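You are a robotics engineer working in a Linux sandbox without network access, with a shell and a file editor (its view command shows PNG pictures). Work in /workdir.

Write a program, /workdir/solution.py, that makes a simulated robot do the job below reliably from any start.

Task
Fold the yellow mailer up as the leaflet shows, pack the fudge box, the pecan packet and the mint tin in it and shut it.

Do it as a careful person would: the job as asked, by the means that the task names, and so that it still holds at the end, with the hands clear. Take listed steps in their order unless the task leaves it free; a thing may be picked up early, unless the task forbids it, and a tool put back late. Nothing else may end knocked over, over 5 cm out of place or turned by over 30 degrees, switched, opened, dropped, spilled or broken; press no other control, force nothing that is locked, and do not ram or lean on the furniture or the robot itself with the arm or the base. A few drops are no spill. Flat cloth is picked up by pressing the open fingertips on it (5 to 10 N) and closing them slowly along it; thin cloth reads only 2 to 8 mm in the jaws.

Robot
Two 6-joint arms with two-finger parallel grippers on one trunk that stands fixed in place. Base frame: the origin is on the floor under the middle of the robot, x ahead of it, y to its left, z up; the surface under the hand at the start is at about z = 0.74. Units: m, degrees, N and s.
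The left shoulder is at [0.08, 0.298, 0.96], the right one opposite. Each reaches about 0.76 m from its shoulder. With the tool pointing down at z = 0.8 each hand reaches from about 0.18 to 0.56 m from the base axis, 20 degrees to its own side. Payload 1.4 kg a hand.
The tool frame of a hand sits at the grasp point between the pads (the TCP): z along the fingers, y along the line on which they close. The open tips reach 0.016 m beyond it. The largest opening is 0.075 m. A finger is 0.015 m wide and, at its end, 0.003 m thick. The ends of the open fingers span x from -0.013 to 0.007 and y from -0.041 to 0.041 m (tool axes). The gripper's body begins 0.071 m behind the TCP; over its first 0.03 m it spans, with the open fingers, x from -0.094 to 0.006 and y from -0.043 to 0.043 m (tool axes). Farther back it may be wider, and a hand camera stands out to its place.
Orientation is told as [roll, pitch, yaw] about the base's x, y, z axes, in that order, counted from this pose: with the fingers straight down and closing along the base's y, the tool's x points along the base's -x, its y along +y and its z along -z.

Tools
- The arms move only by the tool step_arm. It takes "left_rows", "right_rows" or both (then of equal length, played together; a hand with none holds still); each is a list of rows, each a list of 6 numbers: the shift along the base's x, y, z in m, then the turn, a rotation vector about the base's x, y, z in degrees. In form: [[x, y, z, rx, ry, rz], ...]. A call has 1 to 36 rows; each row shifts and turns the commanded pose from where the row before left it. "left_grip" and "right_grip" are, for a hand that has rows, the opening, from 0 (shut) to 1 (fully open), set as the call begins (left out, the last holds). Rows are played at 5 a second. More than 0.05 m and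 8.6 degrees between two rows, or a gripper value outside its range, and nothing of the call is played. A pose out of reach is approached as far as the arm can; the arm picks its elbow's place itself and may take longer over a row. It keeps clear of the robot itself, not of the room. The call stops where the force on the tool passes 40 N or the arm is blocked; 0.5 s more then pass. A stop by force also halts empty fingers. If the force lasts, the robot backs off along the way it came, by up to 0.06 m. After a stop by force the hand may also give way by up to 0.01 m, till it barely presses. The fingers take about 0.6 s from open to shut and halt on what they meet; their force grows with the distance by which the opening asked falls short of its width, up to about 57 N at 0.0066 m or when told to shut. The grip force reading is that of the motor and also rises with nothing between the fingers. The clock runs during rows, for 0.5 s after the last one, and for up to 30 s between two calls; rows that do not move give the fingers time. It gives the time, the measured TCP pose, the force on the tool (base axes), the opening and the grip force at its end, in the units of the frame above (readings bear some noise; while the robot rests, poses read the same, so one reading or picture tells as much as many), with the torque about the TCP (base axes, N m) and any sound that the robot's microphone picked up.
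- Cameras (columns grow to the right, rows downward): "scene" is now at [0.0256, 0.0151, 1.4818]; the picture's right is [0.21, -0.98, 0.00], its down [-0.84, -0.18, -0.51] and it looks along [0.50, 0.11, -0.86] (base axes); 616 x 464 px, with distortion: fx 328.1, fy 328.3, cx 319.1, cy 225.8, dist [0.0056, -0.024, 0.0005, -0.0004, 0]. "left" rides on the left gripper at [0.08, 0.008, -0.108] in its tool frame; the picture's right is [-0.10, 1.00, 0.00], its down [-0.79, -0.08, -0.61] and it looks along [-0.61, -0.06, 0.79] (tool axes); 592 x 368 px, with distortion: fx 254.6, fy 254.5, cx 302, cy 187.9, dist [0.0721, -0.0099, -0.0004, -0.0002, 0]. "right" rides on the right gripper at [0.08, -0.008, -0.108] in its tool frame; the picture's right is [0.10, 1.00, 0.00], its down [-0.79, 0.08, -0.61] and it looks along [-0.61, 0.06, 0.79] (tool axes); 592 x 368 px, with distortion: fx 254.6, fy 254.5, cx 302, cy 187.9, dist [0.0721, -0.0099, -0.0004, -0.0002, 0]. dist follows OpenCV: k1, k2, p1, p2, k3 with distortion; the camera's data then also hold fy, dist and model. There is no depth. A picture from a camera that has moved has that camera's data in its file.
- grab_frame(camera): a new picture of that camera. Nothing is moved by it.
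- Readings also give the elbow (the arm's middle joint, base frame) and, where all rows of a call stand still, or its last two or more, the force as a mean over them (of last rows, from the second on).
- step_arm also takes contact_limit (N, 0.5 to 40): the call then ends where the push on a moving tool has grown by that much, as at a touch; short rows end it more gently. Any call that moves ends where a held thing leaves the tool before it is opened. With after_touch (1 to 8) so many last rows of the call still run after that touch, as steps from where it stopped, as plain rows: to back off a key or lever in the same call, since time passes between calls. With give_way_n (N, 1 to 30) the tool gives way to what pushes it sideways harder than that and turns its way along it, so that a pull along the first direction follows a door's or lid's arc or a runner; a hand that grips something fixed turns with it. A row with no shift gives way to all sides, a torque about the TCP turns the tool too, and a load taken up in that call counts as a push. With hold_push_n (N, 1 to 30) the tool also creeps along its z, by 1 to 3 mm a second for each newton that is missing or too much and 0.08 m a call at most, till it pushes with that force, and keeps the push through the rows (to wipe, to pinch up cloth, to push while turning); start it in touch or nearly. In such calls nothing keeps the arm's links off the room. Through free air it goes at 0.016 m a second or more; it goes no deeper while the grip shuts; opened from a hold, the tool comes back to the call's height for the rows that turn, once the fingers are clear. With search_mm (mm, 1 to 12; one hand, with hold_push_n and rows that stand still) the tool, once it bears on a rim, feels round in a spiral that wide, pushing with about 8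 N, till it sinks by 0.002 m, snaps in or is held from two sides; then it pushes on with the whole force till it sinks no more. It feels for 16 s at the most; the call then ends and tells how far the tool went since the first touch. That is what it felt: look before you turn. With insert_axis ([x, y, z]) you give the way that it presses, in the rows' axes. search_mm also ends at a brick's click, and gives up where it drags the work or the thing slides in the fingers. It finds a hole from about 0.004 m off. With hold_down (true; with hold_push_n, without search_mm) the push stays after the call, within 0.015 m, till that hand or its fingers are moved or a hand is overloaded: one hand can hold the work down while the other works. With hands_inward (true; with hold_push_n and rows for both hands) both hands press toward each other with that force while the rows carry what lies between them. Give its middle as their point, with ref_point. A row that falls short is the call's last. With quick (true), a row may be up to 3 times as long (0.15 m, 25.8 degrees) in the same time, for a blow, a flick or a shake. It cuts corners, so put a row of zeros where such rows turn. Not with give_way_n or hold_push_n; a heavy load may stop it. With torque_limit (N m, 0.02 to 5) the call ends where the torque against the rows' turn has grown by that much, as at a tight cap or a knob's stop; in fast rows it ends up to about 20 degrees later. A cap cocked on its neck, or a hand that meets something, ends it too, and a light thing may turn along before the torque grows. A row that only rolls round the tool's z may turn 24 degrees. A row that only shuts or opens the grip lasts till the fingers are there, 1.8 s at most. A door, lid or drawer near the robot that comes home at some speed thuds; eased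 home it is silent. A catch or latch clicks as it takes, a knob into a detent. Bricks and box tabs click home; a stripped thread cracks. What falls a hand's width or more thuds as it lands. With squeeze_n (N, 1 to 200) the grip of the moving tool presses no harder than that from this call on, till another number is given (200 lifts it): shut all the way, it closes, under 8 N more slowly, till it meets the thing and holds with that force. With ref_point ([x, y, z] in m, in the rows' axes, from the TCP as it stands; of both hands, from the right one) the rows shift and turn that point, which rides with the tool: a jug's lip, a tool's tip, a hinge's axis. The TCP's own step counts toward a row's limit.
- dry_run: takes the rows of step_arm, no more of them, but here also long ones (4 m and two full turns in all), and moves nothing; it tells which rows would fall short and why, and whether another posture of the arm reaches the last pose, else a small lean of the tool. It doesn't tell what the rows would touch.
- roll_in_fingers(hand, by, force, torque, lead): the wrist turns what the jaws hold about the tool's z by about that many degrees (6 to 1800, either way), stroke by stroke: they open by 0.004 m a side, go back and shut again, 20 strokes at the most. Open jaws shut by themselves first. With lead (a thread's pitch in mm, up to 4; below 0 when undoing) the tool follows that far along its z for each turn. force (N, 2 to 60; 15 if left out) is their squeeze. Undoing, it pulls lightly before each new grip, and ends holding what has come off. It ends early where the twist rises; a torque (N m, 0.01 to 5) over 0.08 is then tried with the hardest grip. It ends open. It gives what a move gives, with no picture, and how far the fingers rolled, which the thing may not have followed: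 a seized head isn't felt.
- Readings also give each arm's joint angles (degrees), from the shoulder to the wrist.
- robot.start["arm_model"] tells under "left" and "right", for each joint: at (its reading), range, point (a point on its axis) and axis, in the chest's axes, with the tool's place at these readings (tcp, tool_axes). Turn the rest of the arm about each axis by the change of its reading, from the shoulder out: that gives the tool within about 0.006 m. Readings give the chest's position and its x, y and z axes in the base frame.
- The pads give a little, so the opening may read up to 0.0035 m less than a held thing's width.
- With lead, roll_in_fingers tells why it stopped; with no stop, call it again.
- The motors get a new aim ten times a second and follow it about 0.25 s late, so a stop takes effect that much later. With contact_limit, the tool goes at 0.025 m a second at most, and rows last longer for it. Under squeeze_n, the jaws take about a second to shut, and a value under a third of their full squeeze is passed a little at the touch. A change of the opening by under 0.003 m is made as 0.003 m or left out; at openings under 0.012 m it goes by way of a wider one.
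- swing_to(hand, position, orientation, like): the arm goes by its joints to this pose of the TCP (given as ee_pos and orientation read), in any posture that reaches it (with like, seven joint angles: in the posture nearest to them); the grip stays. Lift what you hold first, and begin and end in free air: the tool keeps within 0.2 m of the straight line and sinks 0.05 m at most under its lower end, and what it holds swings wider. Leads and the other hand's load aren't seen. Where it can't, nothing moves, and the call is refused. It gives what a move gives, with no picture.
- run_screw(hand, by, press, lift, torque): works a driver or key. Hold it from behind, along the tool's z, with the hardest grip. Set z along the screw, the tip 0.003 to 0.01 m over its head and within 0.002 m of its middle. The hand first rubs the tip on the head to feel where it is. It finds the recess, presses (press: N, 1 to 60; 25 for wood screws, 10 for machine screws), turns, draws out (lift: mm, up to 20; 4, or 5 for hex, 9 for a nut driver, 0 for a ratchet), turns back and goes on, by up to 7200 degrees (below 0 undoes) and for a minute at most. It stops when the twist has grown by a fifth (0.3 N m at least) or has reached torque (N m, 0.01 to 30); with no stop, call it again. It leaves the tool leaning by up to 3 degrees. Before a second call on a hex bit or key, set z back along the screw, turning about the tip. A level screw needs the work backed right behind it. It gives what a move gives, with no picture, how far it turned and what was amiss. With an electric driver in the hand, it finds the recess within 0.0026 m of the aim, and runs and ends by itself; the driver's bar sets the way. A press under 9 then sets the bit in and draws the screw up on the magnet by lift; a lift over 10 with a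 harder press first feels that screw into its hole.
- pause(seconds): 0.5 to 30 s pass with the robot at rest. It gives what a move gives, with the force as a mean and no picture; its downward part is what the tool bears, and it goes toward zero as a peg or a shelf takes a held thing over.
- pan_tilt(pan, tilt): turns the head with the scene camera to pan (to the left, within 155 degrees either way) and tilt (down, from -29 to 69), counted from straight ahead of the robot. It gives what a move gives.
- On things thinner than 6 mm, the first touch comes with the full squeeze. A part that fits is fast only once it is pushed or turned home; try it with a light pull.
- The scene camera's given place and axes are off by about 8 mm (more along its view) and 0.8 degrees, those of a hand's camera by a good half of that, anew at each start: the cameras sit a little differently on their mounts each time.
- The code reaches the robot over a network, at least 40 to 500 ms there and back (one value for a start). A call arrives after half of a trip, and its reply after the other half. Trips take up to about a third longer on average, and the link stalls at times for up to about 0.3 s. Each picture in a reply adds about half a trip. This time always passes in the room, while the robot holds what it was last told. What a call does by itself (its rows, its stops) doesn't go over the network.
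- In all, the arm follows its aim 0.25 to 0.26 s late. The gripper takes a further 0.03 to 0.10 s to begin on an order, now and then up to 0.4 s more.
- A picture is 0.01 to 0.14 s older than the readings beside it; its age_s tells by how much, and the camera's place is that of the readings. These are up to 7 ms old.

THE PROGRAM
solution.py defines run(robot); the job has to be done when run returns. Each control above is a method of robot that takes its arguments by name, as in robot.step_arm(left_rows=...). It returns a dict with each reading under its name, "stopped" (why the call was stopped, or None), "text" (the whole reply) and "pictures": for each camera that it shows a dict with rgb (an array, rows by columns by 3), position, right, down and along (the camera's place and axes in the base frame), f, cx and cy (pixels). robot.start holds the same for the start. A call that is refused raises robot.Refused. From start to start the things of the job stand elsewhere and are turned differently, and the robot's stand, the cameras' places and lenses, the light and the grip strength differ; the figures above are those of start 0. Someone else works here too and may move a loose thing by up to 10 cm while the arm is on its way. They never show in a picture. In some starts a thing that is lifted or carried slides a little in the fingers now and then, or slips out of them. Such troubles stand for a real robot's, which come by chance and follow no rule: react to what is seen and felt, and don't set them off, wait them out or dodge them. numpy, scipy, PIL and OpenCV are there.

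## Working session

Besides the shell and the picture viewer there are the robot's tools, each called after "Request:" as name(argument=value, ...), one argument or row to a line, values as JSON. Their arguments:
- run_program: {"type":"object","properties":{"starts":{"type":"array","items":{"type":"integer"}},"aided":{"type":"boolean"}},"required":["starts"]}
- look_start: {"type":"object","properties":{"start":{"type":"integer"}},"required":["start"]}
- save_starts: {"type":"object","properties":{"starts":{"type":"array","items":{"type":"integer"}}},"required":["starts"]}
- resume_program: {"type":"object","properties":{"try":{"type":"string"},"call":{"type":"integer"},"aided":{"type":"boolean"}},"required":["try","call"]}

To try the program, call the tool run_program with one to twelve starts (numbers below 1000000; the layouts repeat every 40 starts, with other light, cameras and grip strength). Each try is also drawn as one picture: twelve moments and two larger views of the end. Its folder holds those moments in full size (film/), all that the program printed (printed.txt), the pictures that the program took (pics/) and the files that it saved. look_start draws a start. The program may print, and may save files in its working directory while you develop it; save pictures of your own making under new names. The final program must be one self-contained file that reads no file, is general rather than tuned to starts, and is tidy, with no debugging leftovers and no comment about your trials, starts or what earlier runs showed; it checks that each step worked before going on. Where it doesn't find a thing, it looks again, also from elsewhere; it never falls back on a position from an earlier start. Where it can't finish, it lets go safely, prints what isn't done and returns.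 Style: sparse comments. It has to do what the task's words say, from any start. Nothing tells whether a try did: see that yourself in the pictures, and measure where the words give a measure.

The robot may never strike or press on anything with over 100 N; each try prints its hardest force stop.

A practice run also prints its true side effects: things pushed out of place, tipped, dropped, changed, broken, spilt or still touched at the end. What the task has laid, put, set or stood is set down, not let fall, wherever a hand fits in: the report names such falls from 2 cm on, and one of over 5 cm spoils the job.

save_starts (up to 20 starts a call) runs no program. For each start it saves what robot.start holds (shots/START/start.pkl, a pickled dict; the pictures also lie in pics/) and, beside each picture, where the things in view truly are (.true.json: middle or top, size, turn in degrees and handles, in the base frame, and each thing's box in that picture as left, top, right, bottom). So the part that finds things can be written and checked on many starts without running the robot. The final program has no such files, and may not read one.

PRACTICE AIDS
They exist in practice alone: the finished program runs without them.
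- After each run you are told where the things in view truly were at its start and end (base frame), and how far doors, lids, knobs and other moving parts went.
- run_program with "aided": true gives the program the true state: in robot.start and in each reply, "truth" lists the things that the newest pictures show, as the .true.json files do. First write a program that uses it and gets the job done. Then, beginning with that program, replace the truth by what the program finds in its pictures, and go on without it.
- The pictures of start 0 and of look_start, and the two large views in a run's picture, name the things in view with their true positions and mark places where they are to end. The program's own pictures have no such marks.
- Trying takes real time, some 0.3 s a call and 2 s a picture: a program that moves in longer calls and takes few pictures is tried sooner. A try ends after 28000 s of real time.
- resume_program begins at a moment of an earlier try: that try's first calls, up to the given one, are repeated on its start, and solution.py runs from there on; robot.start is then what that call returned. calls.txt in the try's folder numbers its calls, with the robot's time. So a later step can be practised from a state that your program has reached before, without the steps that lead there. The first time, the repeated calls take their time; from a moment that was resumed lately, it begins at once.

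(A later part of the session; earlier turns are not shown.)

```bash
cd /workdir && cat pack.py job.py
```

```text
from steps import *

LEAN = 33


def grasp(middle, yaw, lean):
    """The grip across an item whose underside has this middle; the hand leans along it, toward yaw."""
    along = slope(0, yaw)
    return middle + (.006 + .0065 * abs(sin(lean))) * Z - .005 * sin(lean) * along, hand_axes(Z * cos(lean) + along * sin(lean), along)


class Packer(Folder):
    def views(self):
        yield self.look('scene')
        for x, y in ((.27, .42), (.3, .25), (.52, .33)):
            for hand in HANDS:
                pose = self.vantage(hand, np.array([x, -SIGN[hand] * y, TABLE]), Z, -X if x > .4 else SIGN[hand] * -Y, .2)
                if self.arm[hand].margin([pose]) > 0:
                    self.play({hand: self.swing(hand, *pose)}, 2, **{hand + '_grip': 1})
                    view = self.look(hand)
                    self.away(hand)
                    yield view

    def spot(self, *names):
        """Where these items lie on the table: the middle of the underside and the turn."""
        found = {}
        for view in self.views():
            for name in set(names) - set(found):
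                reach = (self.leaflet - .1) / 2 / MM
                _, middle, yaw = find_item(view, name, (.13 + MM * reach, 0), (reach, 600), range(0, 180, 12), 3)
                score, middle, yaw = find_item(view, name, middle, 6, yaw + np.arange(-10, 11, 2), 1)
                self.seen_item(name, score, middle, yaw)
                if score > 1.15:
                    found[name] = middle, yaw
            if len(found) == len(names):
                self.items.update(found)
                return
        raise Trouble(f'the {min(set(names) - set(found))} is not in sight')

    def grasp_room(self, hand, middle, yaw, lean):
        tip, R = grasp(middle, yaw, lean)
        return self.arm[hand].margin([(tip, R), (tip + .035 * Z, R), (tip - .06 * R[:, 2] + .02 * Z, R)])

    def plan_grasp(self, name, leans):
        middle, yaw = self.items[name]
        hands = HANDS if middle[1] > 0 else HANDS[::-1]
        for hand in hands[:1 + (abs(middle[1]) < .1)]:
            for lean in leans:
                room, best = max((self.grasp_room(hand, middle, a, lean), a) for a in (yaw, yaw + 180))
                if room > (3 if lean != LEAN else 6):
                    return hand, best, lean

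    def pick(self, name, hand, yaw, lean):
        middle = self.items[name][0]
        tip, R = grasp(middle, yaw, lean)
        self.hover(hand, tip, R, .075, .02 * Z - .06 * R[:, 2])
        self.move(hand, (None,))
        score, middle, yaw = find_item(self.look(hand), name, middle, 20, yaw + np.arange(-10, 11, 2), 1)
        self.seen_item(name, score, middle, yaw)
        if score < 1:
            raise Moved(f'the {name} is not where it was')
        tip, R = grasp(middle, yaw, lean)
        self.move(hand, (tip - .03 * R[:, 2], R), (tip,), step=.02, hold=1)
        self.move(hand, (None,), grip=0, squeeze_n=15, hold=6)
        self.say('grip', hand)
        self.check_load(hand, name)
        self.loaded = True
        self.move(hand, (tip + .032 * Z,), step=.02)

    def check_load(self, hand, name):
        if abs(self.width(hand) - MM * ITEMS[name][1]) > .006:
            raise Trouble(f'the {name} is not in the fingers')

    def set_down(self, hand, name, middle, yaw, lean):
        tip, R = grasp(middle, yaw, lean)
        self.move(hand, (tip + .01 * Z, R), (tip - .002 * Z,), (None, None, -2 * Z), step=.01, hold=1)
        self.say('set', hand)
        self.check_load(hand, name)
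        if self.tip(hand)[2] > tip[2] + .009:
            return False
        self.loaded = False
        self.move(hand, (tip, R, 0 * Z), grip=(ITEMS[name][1] + 16) / 75, squeeze_n=200, hold=3)
        return True

    def clearance(self, middle):
        """How far a place is beyond the room that the flat blank needs where it lies and where it is turned."""
        if self.angles['front'] > 25:
            return np.linalg.norm(middle - self.t) - .25
        blank = self.t + self.outline() @ self.R.T
        return min(np.linalg.norm(middle[:2] - (.38, 0)) - .36, np.linalg.norm((blank - middle)[:, :2], axis=1).min() - .09)

    def berth(self, name, hand, lean):
        """A free place at that hand's side, where it can set the item down now and take it for packing later."""
        others = np.array([middle for other, (middle, _) in self.items.items() if other != name] + [np.zeros(3)])
        places = [np.array([x, -SIGN[hand] * y, TABLE]) for x in np.arange(self.edge + .06, min(self.leaflet - .07, .55), .02) for y in np.arange(.3, .47, .02)]
        places = [p for p in places if np.linalg.norm(others - p, axis=1).min() > .105]
        places.sort(key=lambda p: np.linalg.norm(p - self.items[name][0]) - 8 * min(self.clearance(p), .02))
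        for room in (12, 4):
            for place in places:
                for yaw in 180 + SIGN[hand] * np.array([20, 45]):
                    if self.grasp_room(hand, place, yaw, LEAN) > 14 and self.grasp_room(hand, place, yaw, lean) > room:
                        return place, yaw
        raise Trouble(f'there is no room for the {name}')

    def rake(self, name):
        """Draws an item that no hand can grip to where one can."""
        middle, yaw = self.items[name]
        hand = LEFT if middle[1] > 0 else RIGHT
        way = (self.arm[hand].real.points[0] + .36 * X - middle) * [1, 1, 0]
        heading = np.degrees(np.arctan2(way[1], way[0]))
        half = MM * min(ITEMS[name][0] / max(abs(cos(heading - yaw)), .01), ITEMS[name][1] / max(abs(sin(heading - yaw)), .01)) / 2
        for lean in (0, 20, 30, 40, 50, 56):
            start = middle - unit(way) * (half + .014 + .014 * np.tan(np.radians(lean))) + .005 * Z
            end = start + unit(way) * min(.11, np.linalg.norm(way) + .015)
            for camera in (90, -90):
                R = hand_axes(slope(90 - lean, heading), slope(0, heading + camera))
                if start[0] < self.leaflet - .01 and self.arm[hand].margin([(start, R), (start + .04 * Z, R), (end, R)]) > 3:
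                    self.hover(hand, start, R, 0, .08 * Z + .05 * unit(way))
                    self.move(hand, (start + .04 * Z, R), (start,), (end,), step=.01, hold=1)
                    self.say('raked', hand)
                    self.lift(hand, .02 * Z - .008 * unit(way), .08 * Z)
                    return self.away(hand)
        raise Trouble(f'the {name} is out of reach')

    def park(self, name):
        for _ in range(4):
            plan = self.plan_grasp(name, (0, 12, 24, -15, -30))
            if plan:
                break
            self.rake(name)
            self.spot(name)
        else:
            raise Trouble(f'the {name} is out of reach')
        hand, _, lean = plan
        place, yaw = self.berth(name, hand, lean)
        self.pick(name, *plan)
        self.play({hand: self.glide(hand, *grasp(place + .032 * Z, yaw, lean))})
        if not self.set_down(hand, name, place, yaw, lean):
            raise Trouble(f'the {name} does not come down')
        self.lift(hand, .08 * Z)
        self.away(hand)
        self.items[name] = place, yaw

    def clear_table(self):
        self.locate()
        self.spot(*ITEMS)
        for name in sorted(ITEMS, key=lambda name: self.clearance(self.items[name][0])):
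            middle = self.items[name][0]
            if self.clearance(middle) < -.01 and self.clearance(self.berth(name, LEFT if middle[1] > 0 else RIGHT, 0)[0]) > self.clearance(middle) + .02:
                self.park(name)

    def pack(self, name, floor):
        """Lays an item into the box, on what lies there, with its underside so many mm above the table."""
        self.spot(name)
        if not self.plan_grasp(name, [LEAN]):
            self.park(name)
            self.spot(name)
        plan = self.plan_grasp(name, [LEAN])
        if not plan:
            raise Trouble(f'the {name} does not lie as it should')
        hand = plan[0]
        self.pick(name, *plan)
        self.locate()

        def at(x, y, z):
            return grasp(self.point(hand, x, y, z), self.yaw() - 90, LEAN)
        self.play({hand: self.glide(hand, *at(240, -20, 32))})
        self.move(hand, at(170, -20, 38), at(150, -20, 82), at(20, -20, 82), at(0, -5, 82))
        self.move(hand, at(0, 4, 78), step=.01, hold=1)
        self.say('over', hand)
        self.look(hand)
        if not self.set_down(hand, name, self.point(hand, 0, 4, floor), self.yaw() - 90, LEAN):
            raise Trouble(f'the {name} does not come down')
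        self.move(hand, at(0, 0, floor + 30), at(0, -20, 90), at(160, -30, 110), step=.025)
        self.away(hand)
        del self.items[name]
from pack import *


def wing_grip(hand, bent, lid, lean=54):
    s = SIGN[hand]
    R, t = fold({'back': 89, 'lid': lid, hand + ' wing': bent})[hand + ' wing']
    return MM * (t + R @ [120 * s, 186, 0]), hand_axes(R @ (s * X * cos(lean) + Y * sin(lean)), -R @ Y), R[:, 2]


def outside(panel, x, depth, lid, flap=0):
    """A point on the outer face of the lid or its flap, so far from the crease, and the way into that face."""
    R, t = fold({'back': 89, 'lid': lid, 'flap': flap})[panel]
    return MM * (t + R @ [x, PANELS[panel][1][1] + depth, -2.5]), R[:, 2]


class Job(Packer):
    def __init__(self, robot):
        super().__init__(robot)
        self.holder, self.items = None, {}

    def both(self, ways, hold=0, step=.03, **options):
        self.play({h: self.trace(h, way, step) for h, way in ways.items()}, hold, **options)

    def leave_wing(self, hand, width):
        self.move(hand, (None, None, 0 * Z), grip=width / .075, hold=3)
        tip, R = self.arm[hand].place()
        tip = tip - .035 * R[:, 2]
        self.move(hand, (tip,), (tip + self.vector(hand, .06, .005, .01),), (self.point(hand, 200, -50, 150), self.axes(hand, 45, -50)), step=.02)

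    def fold_wings(self):
        """Folds both wings in, brings the lid down till they are in the box, and creases it."""
        def wing(hand, bent, lid):
            tip, R, inward = wing_grip(hand, bent, lid)
            if hand == LEFT and bent > 55:
                R = turn(unit(np.cross(inward, -R[:, 2])), (bent - 55) * .68) @ R
                tip = tip + .0085 * unit(R[:, 1] * (R[:, 1] @ inward))
            return *self.placed((tip, R)), self.R @ inward * bent * .03 - 1.5 * Z

        def on_lid(lid, push):
            tip, inward = outside('lid', -20, 75, lid)
            return *self.placed((tip, hand_axes(slope(55, 180), -X))), push * self.R @ inward
        self.locate()
        grips = {h: wing(h, 0, 0)[:2] for h in HANDS}
        self.approach(lambda: {h: self.swing(h, tip, R, -.06 * R[:, 2]) for h, (tip, R) in grips.items()}, left_grip=.5, right_grip=.5)
        self.both({h: [grips[h]] for h in HANDS}, 1, .012)
        self.both({h: [(None,)] for h in HANDS}, 4, left_grip=0, right_grip=0, squeeze_n=200)
        self.say('pinched', *HANDS)
        for hand in HANDS:
            self.check_hold(hand, hand + ' wing')
        for stages, options in (([(0, 0, 0), (54, 54, 0)], {}), ([(56, 56, 0), (97, 93, 0)], {'left_grip': .02 / .075}), ([(97, 93, 0), (97, 93, 42)], {})):
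            self.both({h: [wing(h, stage[k], stage[2]) for stage in between(stages, (5, 5, 3))] for k, h in enumerate(HANDS)}, 1, **options)
            self.say('folded', *HANDS)
        self.press(RIGHT, 1.5)
        self.leave_wing(LEFT, .03)
        tip, R, inward = on_lid(40, 1)
        self.move(LEFT, (self.point(LEFT, 170, 30, 170), R), (tip - .025 * inward,), grip=0)
        self.move(LEFT, on_lid(40, 0), on_lid(43, 1), step=.008, hold=1)
        self.say('on', *HANDS)
        self.leave_wing(RIGHT, .018)
        self.move(LEFT, *[on_lid(lid, lid / 25) for lid in range(48, 89, 5)], on_lid(88, 5), hold=2)
        self.say('down', LEFT)
        self.move(LEFT, *[on_lid(lid, 0) for lid in range(83, 30, -7)], (self.point(LEFT, 150, 40, 180),))
        self.expect('lid', 62)
        for hand in HANDS:
            self.expect(hand + ' wing', 88)
        self.away()
        self.locate()
        self.say('wings')

    def brace(self):
        """Plants the left fingertips on the table behind the box, as a stop for it."""
        tip, R = self.placed((MM * np.array([22, 86, 3]), hand_axes(slope(66, 180), -X)))
        self.hover(LEFT, tip, R, 0, self.vector(LEFT, .03, .01, .1))
        self.move(LEFT, (tip + self.vector(LEFT, .005, .005, .015), R), (tip,), (None, None, -12 * Z), step=.015, hold=1)
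        self.say('planted', LEFT)

    def bend_flap(self):
        """Bends the flat flap by pressing it down over the front wall."""
        def pose(lid, flap, push=1):
            tip, inward = outside('flap', 5, 42, lid, flap)
            return *self.placed((tip - .003 * inward, hand_axes(slope(np.interp(flap, [0, 80], [50, 34]), -60), np.array([.3, -1, 0])))), push * np.interp(flap, [0, 20, 80], [1.5, 3.5, 5.5]) * self.R @ inward
        tip, R, _ = pose(61, 0)
        self.hover(RIGHT, tip, R, 0, .04 * Z)
        self.move(RIGHT, (tip, R), *[pose(*stage) for stage in between([(61, 0), (86, 0), (86, 41), (84, 61)], (3, 6))], step=.01, hold=1)
        self.say('bent', *HANDS)
        self.move(RIGHT, self.in_front(-110, 75), self.in_front(-140, 100), step=.015)
        self.expect('flap', 23)

    def in_front(self, y, z, push=0, down=0):
        return self.point(RIGHT, -7, y, z), self.axes(RIGHT, 45, -50), self.vector(RIGHT, 0, push, -down)

    def tuck(self):
        """Creases the flap by its edge, pushes it in over the front wall by its face, and presses the lid home."""
        at = self.in_front

        def face(lid, flap, down):
            tip, inward = outside('flap', 0, 37, lid, flap)
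            return self.t + self.R @ (tip + .001 * inward - MM * np.array([7, 4, 2])), None, self.R @ (inward * np.interp(flap, [50, 100], [0, 4.2]) - down * Z)
        self.move(LEFT, (None, None, self.vector(LEFT, 0, -1.5, -14)), hold=1)
        self.move(RIGHT, at(-125, 88), step=.02)
        self.say('before', RIGHT)
        for pose in (at(-102, 84, 1.5), at(-90, 68, 3.5), at(-76, 57, 4), at(-68, 56, 4)):
            self.move(RIGHT, pose, step=.006, hold=1)
            self.say('edge', *HANDS)
        self.move(RIGHT, at(-85, 58), at(-115, 85), at(-105, 135), at(-76, 130), step=.015)
        for stages in (((54, 48, 0), (54, 85, 0)), ((54, 85, 0), (51, 113, 0)), ((51, 113, 0), (58, 113, 1.5)), ((58, 113, 1.5), (67, 110, 2.5))):
            self.move(RIGHT, *[face(*stage) for stage in between(stages, (3, 6, 5))], hold=1)
            self.say('face', *HANDS)
        self.move(RIGHT, at(-66, 72), at(-85, 90), at(-70, 130), at(-28, 130), step=.01)
        self.say('back', RIGHT)
        self.move(RIGHT, at(-30, 100, 0, 2), at(-34, 70, 0, 5), at(-34, 70, 0, 12), step=.008, hold=3)
        self.say('shut', *HANDS)
        self.lift(RIGHT, .01 * Z, .07 * Z)

    def shut(self):
        self.brace()
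        self.bend_flap()
        self.t = self.t + self.R @ [0, .004, 0]
        self.tuck()
        self.lift(LEFT, self.vector(LEFT, .03, .01, .1))
        self.away()
        self.expect('lid', 90)
        self.expect('flap', 88)
        self.locate()
        self.play({RIGHT: self.swing(RIGHT, *self.vantage(RIGHT, self.point(RIGHT, 40, 0, 60), self.vector(RIGHT, *slope(50, 0)), self.vector(RIGHT, 1, 0, 0), .13))}, 2, right_grip=1)
        self.look(RIGHT)
        self.away()

    def recover(self):
        """Opens the hands where they are, takes them clear and looks where the mailer has got to."""
        for hand in HANDS:
            self.arm[hand].q = self.arm[hand].joints(self.reply)
            if self.tip(hand)[2] < .97:
                self.loaded = False
                self.move(hand, (None,), grip=min(self.width(hand) + .025, .075) / .075, squeeze_n=200, hold=3)
                for shift in (-.03 * self.felt(hand)[1][:, 2], .06 * Z):
                    with suppress(Trouble):
                        self.lift(hand, shift)
        self.holder = None
        self.away()

    def insist(self, step, *args, tries=3):
        for attempt in range(tries):
            try:
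                if attempt and step != self.survey:
                    self.locate()
                self.note('STEP', step.__name__, *args)
                return step(*args)
            except Trouble as trouble:
                self.note('TROUBLE', step.__name__, trouble, self.where())
                if attempt == tries - 1:
                    raise
                self.recover()

    def work(self):
        self.call('pan_tilt', pan=0, tilt=60)
        self.insist(self.survey)
        self.surveyed()
        self.insist(self.clear_table, tries=5)
        for wall in ('front', 'back'):
            self.insist(self.raise_wall, wall)
        for hand in HANDS:
            self.insist(self.fold_ears, hand)
        self.insist(self.fold_sides, tries=1)
        floor = 2 * HALF
        for name, size in ITEMS.items():
            self.insist(self.pack, name, floor)
            floor += size[2]
        self.insist(self.fold_wings, tries=1)
        self.insist(self.shut, tries=1)
```

```bash
cd /workdir && cat see.py sight.py
```

```text
from core import *
from scipy.ndimage import map_coordinates

TABLE = .74
MM = .001
HALF = 1.35
ITEMS = {'fudge box': (85, 48, 18), 'pecan packet': (75, 50, 17), 'mint tin': (70, 44, 17)}
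REDNESS = {'fudge box': (-.04, .39), 'pecan packet': (.39, 2), 'mint tin': (-2, -.12)}
FINGER = (0, .01, .002), (.05, .052, .02), (.075, .105, .035), (.095, .105, .04)


def mirrored(half):
    return half + [(-x, y) for x, y in half[::-1]]


def make_panels():
    """Each panel's parent, a point and the direction of its crease, and its outline, in mm on the flat blank."""
    panels = {
        'base': (None, (0, 0), X, mirrored([(93.4, -54), (93.4, 54)])),
        'front': ('base', (0, -54), -X, mirrored([(4, -108.6), (9, -112.5), (11, -119), (90, -119), (90, -54)])),
        'back': ('base', (0, 54), X, mirrored([(90, 54), (90, 119)])),
        'lid': ('back', (0, 119), X, mirrored([(82, 119), (82, 223.7)])),
        'flap': ('lid', (0, 223.7), X, mirrored([(77, 223.7), (77, 264), (74.6, 273), (68, 279.4), (59, 281.8)]))}
    ear = [(90, 57), (136, 57), (138.3, 60), (138.3, 104), (116, 117), (90, 117.5)]
    wing = [(82, 121), (95, 124), (110, 134), (125, 150), (137.7, 168), (137.7, 199), (82, 216.5)]
    for side, s in SIGN.items():
        for name, parent, outline in (
                ('front ear', 'front', [(x, -y) for x, y in ear]), ('back ear', 'back', ear), ('wing', 'lid', wing),
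                ('wall', 'base', [(93.4, -55.4), (158.3, -55.4), (158.3, 55.4), (93.4, 55.4)]),
                ('rim', side + ' wall', [(158.3, -50.8), (165.1, -50.8), (165.1, 50.8), (158.3, 50.8)]),
                ('liner', side + ' rim', [(165.1, -50.8), (228, -49.5), (228, 49.5), (165.1, 50.8)])):
            panels[f'{side} {name}'] = parent, (s * outline[0][0], 0), -s * Y, [(s * x, y) for x, y in outline]
    for name, (parent, point, axis, outline) in panels.items():
        order = 1 if cv2.contourArea(np.float32(outline), True) > 0 else -1
        panels[name] = parent, np.r_[point, 0.], axis, np.c_[outline[::order], np.zeros(len(outline))]
    return panels


PANELS = make_panels()


def fold(angles):
    """Each panel's axes and origin in the mailer's frame."""
    frames = {'base': (np.eye(3), HALF * Z)}
    for name, (parent, point, axis, _) in PANELS.items():
        if parent:
            (R, t), bend = frames[parent], turn(axis, angles.get(name, 0))
            frames[name] = R @ bend, t + R @ (point - bend @ point)
    return frames


def border(outline, step=4):
    """Points along an outline, with its directions and the outward ones."""
    marks = []
    for a, b in zip(outline, np.roll(outline, -1, 0)):
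        n = max(1, int(np.linalg.norm(b - a) / step))
        marks += [(a + (b - a) * (k + .5) / n, unit(b - a), np.cross(unit(b - a), Z)) for k in range(n)]
    return np.swapaxes(marks, 0, 1)


BORDERS = {name: border(panel[3]) for name, panel in PANELS.items()}


def least_squares(residuals, x, rounds=3):
    for _ in range(rounds):
        r = residuals(x)
        J = np.array([residuals(x + 1e-5 * e) - r for e in np.eye(len(x))]).T / 1e-5
        w = (1 + r ** 2 / 4) ** -.5
        x = x - np.linalg.lstsq(J * w[:, None], r * w, rcond=None)[0]
    return x


class View:
    """A picture with its camera."""

    def __init__(self, picture):
        self.rgb = picture['rgb']
        self.p = np.array(picture['position'], float)
        self.R = Rotation.from_matrix(np.array([picture[k] for k in ('right', 'down', 'along')]).T).as_matrix()
        self.told = self.p, self.R
        self.K = np.array([[picture['f'], 0, picture['cx']], [0, picture.get('fy', picture['f']), picture['cy']], [0, 0, 1.]])
        self.dist = np.array(picture.get('dist', [0] * 5), float)
        r, g, b = np.moveaxis(self.rgb.astype(np.float32), 2, 0)
        self.yellow = np.minimum(r, 1.4 * g) - b
        self.share = self.yellow / (np.maximum(r, g) + 12)
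        self.hidden = np.zeros(r.shape, np.uint8)

    def project(self, points):
        c = (points - self.p) @ self.R
        x, y = np.moveaxis(c[..., :2] / np.maximum(c[..., 2:], .001), -1, 0)
        k1, k2, p1, p2, k3 = self.dist
        r = np.minimum(x * x + y * y, 3)
        gain = 1 + r * (k1 + r * (k2 + r * k3))
        bent = np.stack([x * gain + 2 * p1 * x * y + p2 * (r + 2 * x * x), y * gain + 2 * p2 * x * y + p1 * (r + 2 * y * y)], -1)
        return np.clip(bent * np.diag(self.K)[:2] + self.K[:2, 2], -3000, 3000)

    def on_plane(self, pixels, z):
        flat = cv2.undistortPoints(np.array(pixels, float).reshape(-1, 1, 2), self.K, self.dist).reshape(-1, 2)
        rays = np.c_[flat, np.ones(len(flat))] @ self.R.T
        return self.p + rays * (z - self.p[2]) / rays[:, 2:]

    def sample(self, image, pixels, outside=0):
        return map_coordinates(image, [pixels[..., 1], pixels[..., 0]], order=1, cval=outside, output=np.float32)

    def clear(self, pixels):
        return self.sample(self.hidden, pixels, 1) == 0

    def grid(self, middle, reach, cell, z):
        """The points of a level grid about the middle, and their pixels; reach and cell are in mm."""
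        x, y = np.meshgrid(*[m + MM * cell * np.arange(-(r // cell), r // cell + 1) for m, r in zip(middle, reach * np.ones(2))])
        points = np.stack([x, y, np.full(x.shape, z)], -1)
        return points, self.project(points)

    def hide_limb(self, a, b, radius):
        for point in np.linspace(a, b, 12):
            cv2.circle(self.hidden, np.int32(self.project(point)), int(radius * self.K[0, 0] / max((point - self.p) @ self.R[:, 2], .1)), 1, -1)

    def hide_hand(self, tip, R, width, margin=8):
        mask = np.zeros_like(self.hidden)
        parts = [[(x, y, -up) for up in (.078, .11) for x in (-.105, .006) for y in (-.055, .055)]]
        for s in (-1, 1):
            parts.append([point for up, back, thick in FINGER for point in ((.005, s * width / 2, -up), (.005, s * (width / 2 + thick), -up), (-back, s * width / 2, -up))])
        for part in parts:
            cv2.fillConvexPoly(mask, cv2.convexHull(np.int32(self.project(tip + np.array(part) @ R.T))), 1)
        self.hidden |= cv2.dilate(mask, np.ones((2 * margin + 1,) * 2))

    def apex(self, near):
        """Where a fingertip ends in front of the card, close to that pixel."""
        u, v = np.meshgrid(near[0] + np.arange(-30, 30, .25), near[1] + np.arange(-26, 26, .25))
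        yellow = self.sample(self.yellow, np.stack([u, v], -1))
        card = self.sample(self.share, np.stack([u, v], -1)) > .45
        if card.mean() < .5:
            return None
        level = cv2.blur(yellow * card, (41, 41)) / (cv2.blur(np.float32(card), (41, 41)) + 1e-6)
        labels = cv2.connectedComponents(np.uint8(yellow <= np.maximum(.55 * level, 15)))[1]
        finger = labels == np.bincount(labels[-1][labels[-1] > 0], minlength=2)[1:].argmax() + 1
        if not finger.any():
            return None
        top = v[finger].min()
        end, stem = finger & (v < top + 1.5), finger & (abs(v - top - 6) < .5)
        if top < v.min() + 2 or not stem.any() or np.ptp(u[stem]) > 14 or abs(u[stem].mean() - u[end].mean()) > 4:
            return None
        return np.array([u[end].mean(), top])


def flat_shape(yaw, cell=4, size=300):
    image = np.zeros((2 * size // cell + 1,) * 2, np.float32)
    for panel in PANELS.values():
        cv2.fillPoly(image, [np.int32((panel[3] @ turn(Z, yaw).T + size)[:, :2] / cell * 16)], 1, shift=4)
    return image


def find_blank(view, middle, reach, yaws, cell=4):
    """The place and turn at which the flat blank covers the yellow best, and the share of it that is seen yellow."""
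    points, pixels = view.grid(middle, reach + 300, cell, TABLE + .0027)
    evidence = np.float32(np.where(view.sample(view.share, pixels) > .42, 1, -.4) * view.clear(pixels))
    best = -np.inf,
    for yaw in yaws:
        shape = flat_shape(yaw, cell)
        _, score, _, (i, j) = cv2.minMaxLoc(cv2.matchTemplate(evidence, shape, cv2.TM_CCORR))
        best = max(best, (score / shape.sum(), *points[j + 300 // cell, i + 300 // cell, :2], yaw))
    return np.array([best[1], best[2], TABLE]), best[3], best[0]


def flat_outline():
    shape, marks = flat_shape(0, 1), np.concatenate(list(BORDERS.values()), 1)
    outside = [shape[tuple(np.int32(np.round(marks[0] + d * marks[2] + 300))[:, 1::-1].T)] == 0 for d in (2, 4, 6)]
    return marks[:, np.all(outside, 0)]


OUTLINE = flat_outline()


def outward(view, points, along, out):
    """The pixels of points on an edge, the outward directions there, and the pixels per mm."""
    pixels = view.project(points)
    step = view.project(points + MM * along) - pixels
    scale = np.linalg.norm(step, axis=1, keepdims=True) + 1e-9
    across = step[:, ::-1] * [1, -1] / scale
    return pixels, across * np.sign(((view.project(points + MM * out) - pixels) * across).sum(1, keepdims=True)), scale


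def match_edge(view, pixels, across, reach):
    """For pixels of the card's outline: the nearby edge of the yellow, and which were found."""
    steps = np.arange(-reach - 3, reach + 3.1, .5)
    line = pixels[:, None] + across[:, None] * steps[:, None]
    yellow, share = view.sample(view.yellow, line), view.sample(view.share, line)
    rows = np.arange(len(pixels))[:, None]
    window = (yellow[:, 4:-8] - yellow[:, 8:-4]).argmax(1)[:, None] + np.arange(1, 12)
    slope = yellow[rows, window]
    offset = steps[window[:, 0]] + .5 * np.clip((slope - slope[:, -1:]) / (slope[:, :1] - slope[:, -1:] + .001), 0, 1).sum(1) - .25
    found = (share[rows, window][:, 0] > .45) & (share[rows, window][:, -1] < .3) & view.clear(line[rows, window]).all(1) & view.clear(pixels)
    return pixels + across * offset[:, None], found


def place_camera(view, t, R, spread=(.02, .05)):
    """Moves the camera to where it sees the flat blank as pictured; tells how much of the outline fits."""
    points, along, out = OUTLINE @ R.T
    points = t + MM * (points + 2 * HALF * Z)
    p, axes, x = view.p, view.R, np.zeros(6)

    def residuals(x):
        view.p, view.R = p + spread[0] * x[:3], rotation(spread[1] * x[3:]) @ axes
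        return np.r_[((view.project(points) - edge) * across * np.sqrt(np.minimum(scale, 1))).sum(1)[found] / max(.5, reach / 4), x]
    for reach in (20, 20, 12, 8, 4, 3):
        pixels, across, scale = outward(view, points, along, out)
        edge, found = match_edge(view, pixels, across, reach)
        x = least_squares(residuals, x)
        misfit = residuals(x)[:-6]
    return int((abs(misfit) < 2.5).sum())


class Shape:
    """The partly folded mailer as a camera sees it."""

    def __init__(self, view, t, yaw, angles):
        self.view, self.t, self.yaw, self.angles = view, t, yaw, angles
        self.faces, R = {}, turn(Z, yaw)
        for name, (axes, origin) in fold(angles).items():
            axes, origin = R @ axes, t + MM * R @ origin
            self.faces[name] = axes, origin + MM * HALF * axes[:, 2] * np.sign((view.p - origin) @ axes[:, 2])

    def changed(self, shift=0, yaw=0, angles={}):
        return Shape(self.view, self.t + shift, self.yaw + yaw, {**self.angles, **angles})

    def mask(self):
        mask = np.zeros_like(self.view.hidden)
        for name, (axes, origin) in self.faces.items():
            cv2.fillPoly(mask, [np.int32(16 * self.view.project(origin + MM * PANELS[name][3] @ axes.T))], 1, shift=4)
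        return mask

    def marks(self):
        return np.concatenate([BORDERS[name] @ axes.T * [[[MM]], [[1]], [[1]]] + np.outer(X, origin)[:, None] for name, (axes, origin) in self.faces.items()], 1)

    def score(self, evidence):
        return float(evidence[self.mask() > 0].sum())

    def slid(self, evidence, reach):
        """The best score within so many pixels, and the shape that is moved there."""
        mask = self.mask()
        left, top, width, height = cv2.boundingRect(mask)
        area = np.pad(evidence, reach)[top:top + height + 2 * reach, left:left + width + 2 * reach]
        _, score, _, place = cv2.minMaxLoc(cv2.matchTemplate(area, np.float32(mask[top:top + height, left:left + width]), cv2.TM_CCORR))
        middle = self.view.project(self.t + .02 * Z)
        return score, self.changed(np.diff(self.view.on_plane([middle, middle + place - reach], TABLE + .02), axis=0)[0])

    def fitted(self, expected, doubts):
        """The shape whose outline lies on the edges of the yellow, with its angles near those expected."""
        names, shape = list(doubts), self
        spread = np.array([doubts[name] for name in names], float)
        x = np.r_[0, 0, 0, [(self.angles[name] - expected[name]) / doubts[name] for name in names]]

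        def build(x):
            return self.changed(np.r_[.02 * x[:2], 0], 5 * x[2], dict(zip(names, [expected[name] for name in names] + spread * x[3:])))

        def residuals(x):
            return np.r_[((self.view.project(build(x).marks()[0][used]) - edge[used]) * across[used]).sum(1) / max(.7, reach / 3), x]
        for reach in (5, 3, 2):
            mask, (pixels, across, _) = shape.mask(), outward(self.view, *shape.marks())
            edge, used = match_edge(self.view, pixels, across, reach)
            for step in (-2.5, 2, 4):
                used &= (self.view.sample(mask, pixels + step * across) > .5) == (step < 0)
            x = least_squares(residuals, x, 2)
            shape = build(x)
        return shape


def find_mailer(view, t, yaw, expected, doubts):
    """The shape near the expected one that explains the yellow best, and the share of the yellow that it explains."""
    evidence = np.float32(np.where(view.share > .42, 1, np.where(view.rgb.max(2) > 30, -1, 0)) * (view.hidden == 0))
    start = Shape(view, t, yaw, expected)
    near = cv2.dilate(start.mask(), np.ones((101, 101)))
    total, best = (evidence[near > 0] > 0).sum() + 1, (-np.inf, start)
    loose = [name for name in doubts if doubts[name] > 5]

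    def bend(shape):
        for name in loose:
            tries = [shape.changed(angles={name: a}) for a in np.arange(-2.5, 2.6, .25) * doubts[name] + expected[name] if -6 < a < 115]
            shape = max(tries, key=lambda s: s.score(evidence) - 12 * ((s.angles[name] - expected[name]) / doubts[name]) ** 2)
        return shape
    for yaws, reach in (([0], 4), (range(-12, 13, 4), 25), (range(-60, 61, 6), 60)):
        backs = expected['back'] + doubts['back'] * np.arange(-1.5, 1.6, .75) if 'back' in loose else [expected['back']]
        shape = max((start.changed(0, a, {'back': back}).slid(evidence, reach) for a in yaws for back in backs), key=lambda found: found[0])[1]
        shape = bend(bend(shape).slid(evidence, 5)[1]).fitted(expected, doubts)
        best = max(best, (shape.score(evidence) / total, shape), key=lambda found: found[0])
        if best[0] > .9:
            break
    return best[1], best[0]


def find_leaflet(view):
    """The two ends of the foot of the white board that stands behind the work, or None."""
    points, pixels = view.grid((.72, 0), (260, 620), 4, TABLE)
    white = np.log(view.sample(view.rgb.min(2), pixels) + 12)
    u, v = np.meshgrid(*[np.arange(-240, 241, 4)] * 2)
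    best = 0, None
    for yaw in range(-24, 25, 2):
        depth, along = u * cos(yaw) + v * sin(yaw), v * cos(yaw) - u * sin(yaw)
        steps = [(abs(along - middle) < 45) * np.sign(depth) * (abs(depth) < 18) for middle in (-135, -45, 45, 135)]
        steps += [(abs(depth - 30) < 20) * np.sign(190 - end * along) * (abs(end * along - 190) < 30) * 1 for end in (-1, 1)]
        steps = np.array([cv2.filter2D(white, -1, np.float32(step / (step > 0).sum())) for step in steps])
        score = (steps[:4].min(0) + steps.mean(0)) * (abs(points[..., 1]) < .42)
        if score.max() > best[0]:
            best = score.max(), points[np.unravel_index(score.argmax(), score.shape)] + np.outer([-.19, .19], turn(Z, yaw)[:, 1])
    return best


def find_item(view, name, middle, reach, yaws, cell, floor=TABLE):
    """The score, place and turn of the best white label in a rim of that item's colour."""
    length, width, height = ITEMS[name]
    points, pixels = view.grid(middle, np.add(reach, 48), cell, floor + MM * height)
    image = np.stack([view.sample(view.rgb[..., k], pixels) for k in (0, 1)], -1) + 5
    pale = np.log(image.min(2) + 7)
    u, v = np.meshgrid(*[cell * np.arange(-(48 // cell), 48 // cell + 1)] * 2)
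    best, inner = (-np.inf,), (slice(48 // cell, -(48 // cell)),) * 2
    for yaw in yaws:
        a, b = u * cos(yaw) + v * sin(yaw), v * cos(yaw) - u * sin(yaw)
        sides = []
        for out, along in ((a - .435 * length, b / width), (-a - .435 * length, b / width), (b - .39 * width, a / length), (-b - .39 * width, a / length)):
            kernel = -out * np.exp(-out ** 2 / 14) * (abs(along) < .36)
            sides.append(cv2.filter2D(pale, -1, kernel / np.where(kernel > 0, kernel[kernel > 0].sum(), -kernel[kernel < 0].sum()))[inner])
        rim = cv2.filter2D(image, -1, np.float32(abs(np.maximum(abs(a) - .435 * length, abs(b) - .39 * width) - 4) < 4))[inner]
        redness = np.log(rim[..., 0] / rim[..., 1])
        score = (np.mean(sides, 0) + np.min(sides, 0)) * (redness > REDNESS[name][0]) * (redness < REDNESS[name][1])
        k = np.unravel_index(score.argmax(), score.shape)
        best = max(best, (score[k], points[inner][k] - MM * height * Z, yaw), key=lambda found: found[0])
    return best
from see import *

VANTAGES = (55, 90, 180, .13), (75, 150, 120, .1), (55, 135, 230, .11), (70, 110, 70, .11), (40, 80, 170, .14)


def apart(shape, t, yaw):
    """How far, in mm, the mailer's flaps lie from where that place and turn would have them."""
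    return np.linalg.norm(shape.t - t) / MM + 2 * abs(wrap(shape.yaw - yaw))


def hand_axes(back, camera):
    """Tool axes from the direction fingertip to wrist and the side on which the camera is to be."""
    z = -unit(back)
    x = unit(camera - z * (z @ camera))
    return np.array([x, np.cross(z, x), z]).T


def slope(elevation, azimuth):
    return np.array([cos(elevation) * cos(azimuth), cos(elevation) * sin(azimuth), sin(elevation)])


class Sight(Body):
    """Keeps the mailer's frame (t, R), and fits the arms and cameras to pictures of the flat blank."""

    def __init__(self, robot):
        super().__init__(robot)
        self.start = {key: robot.start[key] for key in ('arm_model', 'chest axes', 'chest position')}
        self.error = {h: np.zeros(18) for h in HANDS}
        self.scene_error, self.backdrop = (np.zeros(3), np.eye(3)), 0
        self.angles, self.doubts = dict.fromkeys(PANELS, 0.), {}

    def mount(self, hand, error):
        """A hand camera's place and axes, seen from the fingertips."""
        s = -SIGN[hand]
        along = unit([-.609, -.06 * s, .791])
        right = unit(np.cross([-.787, -.078 * s, -.612], along))
        return [.08, .0078 * s, -.1083] - TIP + error[12:15], rotation(error[15:]) @ np.array([right, np.cross(along, right), along]).T

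    def look(self, camera):
        return self.view(camera, self.call('grab_frame', camera=camera)['pictures'][camera])

    def view(self, camera, picture):
        view = View(picture)
        if camera == 'scene':
            view.p, view.R = view.p + self.scene_error[0], self.scene_error[1] @ view.R
            view.hidden |= self.backdrop
            for hand in HANDS:
                (tip, R), elbow = self.felt(hand), np.array(self.reply[hand + '_elbow'])
                view.hide_hand(tip, R, self.reply[hand + '_grip_width'], 4)
                for limb in ((self.arm[hand].real.points[0], elbow, .075), (elbow, tip + R @ [-.04, 0, -.25], .07), (tip + R @ [-.04, 0, -.13], tip + R @ [-.06, 0, -.22], .08),
                             (tip + R @ [0, 0, -.128], tip + R @ [.083, 0, -.128], .028)):
                    view.hide_limb(*limb)
            return view
        arm = self.arm[camera]
        place, axes = self.mount(camera, np.zeros(18))
        view.q = arm.read.solve(view.p - view.R @ axes.T @ place, view.R @ axes.T, arm.joints(self.reply), .1)[0]
        view.tip, view.tool = arm.place(view.q)
        place, axes = self.mount(camera, self.error[camera])
        view.p, view.R = view.tip + view.tool @ place, view.tool @ axes
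        return view

    def note_backdrop(self, view, leaflet):
        """Keeps which pixels tell nothing of the mailer: the robot's chest, and yellow things beyond the work."""
        x, y = np.meshgrid(*map(np.arange, view.hidden.shape[::-1]))
        ground = view.on_plane(np.stack([x, y], -1), TABLE).reshape(*x.shape, 3)
        beyond = ((ground - leaflet[0]) @ unit(np.cross(leaflet[1] - leaflet[0], Z)) > .008) | (abs(ground[..., 1]) > .58)
        self.backdrop = cv2.dilate(np.uint8(beyond & (view.share > .33)), np.ones((5, 5))) | (ground[..., 0] < .21)

    def away(self, *hands):
        self.play({h: self.swing(h, np.array([.25, -SIGN[h] * .45, 1.]), turn(Y, -20) @ DOWN) for h in hands or HANDS})

    def vantage(self, hand, target, back, camera, distance):
        """A pose from which the hand's camera sees the target past the fingertips."""
        R = hand_axes(back, camera)
        tip = target - distance * R @ unit([-.082, 0, .124])
        return tip, R

    def shoot(self, hand):
        view, width = self.look(hand), self.reply[hand + '_grip_width']
        corners = [np.array([.0065, s * (width / 2 + .001), 0]) for s in ((-1, 1) if width > .01 else (0,))]
        tips = [(corner, view.apex(view.project(view.tip + view.tool @ corner))) for corner in corners]
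        view.hide_hand(view.tip, view.tool, width)
        t, yaw, _ = find_blank(view, self.t, 48, self.yaw() + np.arange(-8, 9, 2))
        R = turn(Z, yaw)
        if place_camera(view, t, R) >= 80:
            return dict(hand=hand, q=view.q, p=R.T @ (view.p - t), R=R.T @ view.R, lens=(view.K, view.dist), tips=[tip for tip in tips if tip[1] is not None])

    def yaw(self):
        return np.degrees(np.arctan2(self.R[1, 0], self.R[0, 0]))

    def adjust(self, shots, seen_from_above):
        """Fits the arms' errors and the blank's place to the hand cameras' shots."""
        spread = np.r_[[.035] * 6, [.003] * 3, [.009] * 3, [.007] * 3, [.008] * 3]
        lens = View.__new__(View)

        def unpack(x):
            return dict(zip(HANDS, x[:36].reshape(2, 18) * spread)), seen_from_above.t + np.r_[.02 * x[36:38], 0], turn(Z, seen_from_above.yaw + 3 * x[38])

        def residuals(x):
            errors, t, R = unpack(x)
            chains, parts = {h: Chain(self.start, h, errors[h][:12]) for h in HANDS}, [x / 1.5]
            for shot in shots:
                tip, tool = chains[shot['hand']].forward(shot['q'])[:2]
                (lens.p, lens.R), (lens.K, lens.dist) = self.mount(shot['hand'], errors[shot['hand']]), shot['lens']
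                seen = R @ shot['R'] @ lens.R.T
                parts += [(t + R @ shot['p'] - seen @ lens.p - tip) / .002, rotvec(seen @ tool.T) / .008]
                parts += [(lens.project(corner) - pixel) / .7 for corner, pixel in shot['tips']]
            return np.concatenate(parts)
        self.error, self.t, self.R = unpack(least_squares(residuals, np.zeros(39), 5))
        for h in HANDS:
            self.arm[h].real = Chain(self.start, h, self.error[h][:12])

    def survey(self):
        """Finds the flat blank and the leaflet from above, then fits both arms and all cameras to the blank."""
        self.away()
        scene = self.look('scene')
        t, yaw, share = find_blank(scene, (.42, 0), 320, range(0, 360, 4))
        if share < .65:
            raise Trouble('the flat mailer is not in sight')
        self.find_leaflet(scene)
        blank, shots = Shape(scene, t, yaw, self.angles).fitted(self.angles, {}), []
        self.t, self.R = blank.t, turn(Z, blank.yaw)
        for hand in HANDS:
            s = -SIGN[hand]
            for elevation, azimuth, camera, distance in VANTAGES:
                for pull in (0, .04, .08, .12):
                    target = self.t + self.R @ [0, .02, 0] + pull * unit((self.arm[hand].real.points[0] - self.t) * [1, 1, 0])
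                    try:
                        self.play({hand: self.swing(hand, *self.vantage(hand, target, slope(elevation, s * azimuth), slope(0, s * camera), distance))}, 3, **{hand + '_grip': 1})
                    except OutOfReach:
                        continue
                    shot = self.shoot(hand)
                    if apart(find_mailer(self.look('scene'), blank.t, blank.yaw, self.angles, {})[0], blank.t, blank.yaw) > 12:
                        raise Moved('the mailer has moved')
                    if shot:
                        shots.append(shot)
                        self.adjust(shots, blank)
                    break
            self.away(hand)
            if sum(shot['hand'] == hand for shot in shots) < 2:
                raise Trouble(f'the {hand} camera does not see the mailer')
        scene = self.look('scene')
        if apart(find_mailer(scene, blank.t, blank.yaw, self.angles, {})[0], blank.t, blank.yaw) > 4:
            raise Moved('the mailer has moved')
        place_camera(scene, self.t, self.R, (.01, .025))
        self.scene_error = scene.p - scene.told[0], scene.R @ scene.told[1].T
        self.find_leaflet(scene)

    def find_leaflet(self, scene):
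        score, foot = find_leaflet(scene)
        if score < .8:
            raise Trouble('the leaflet is not in sight')
        self.foot, self.leaflet, self.edge = foot, foot[:, 0].min(), foot[:, 0].mean() - .46
        self.note_backdrop(scene, foot)

    def expect(self, panel, angle, doubt=3):
        self.angles[panel], self.doubts[panel] = angle, doubt

    def glance(self):
        shape, share = find_mailer(self.look('scene'), self.t, self.yaw(), self.angles, self.doubts)
        self.seen(shape, share)
        if share < .6:
            raise Trouble('the mailer does not look as it should')
        return shape

    def locate(self):
        """Finds the mailer and the angles of its doubtful panels from above; tells how far it is from where it was thought to be."""
        shape = self.glance()
        moved = apart(shape, self.t, self.yaw())
        self.t, self.R = shape.t, turn(Z, shape.yaw)
        self.angles.update({name: shape.angles[name] for name, doubt in self.doubts.items() if doubt > 5})
        self.doubts = {name: min(doubt, 10) for name, doubt in self.doubts.items()}
        return moved
```

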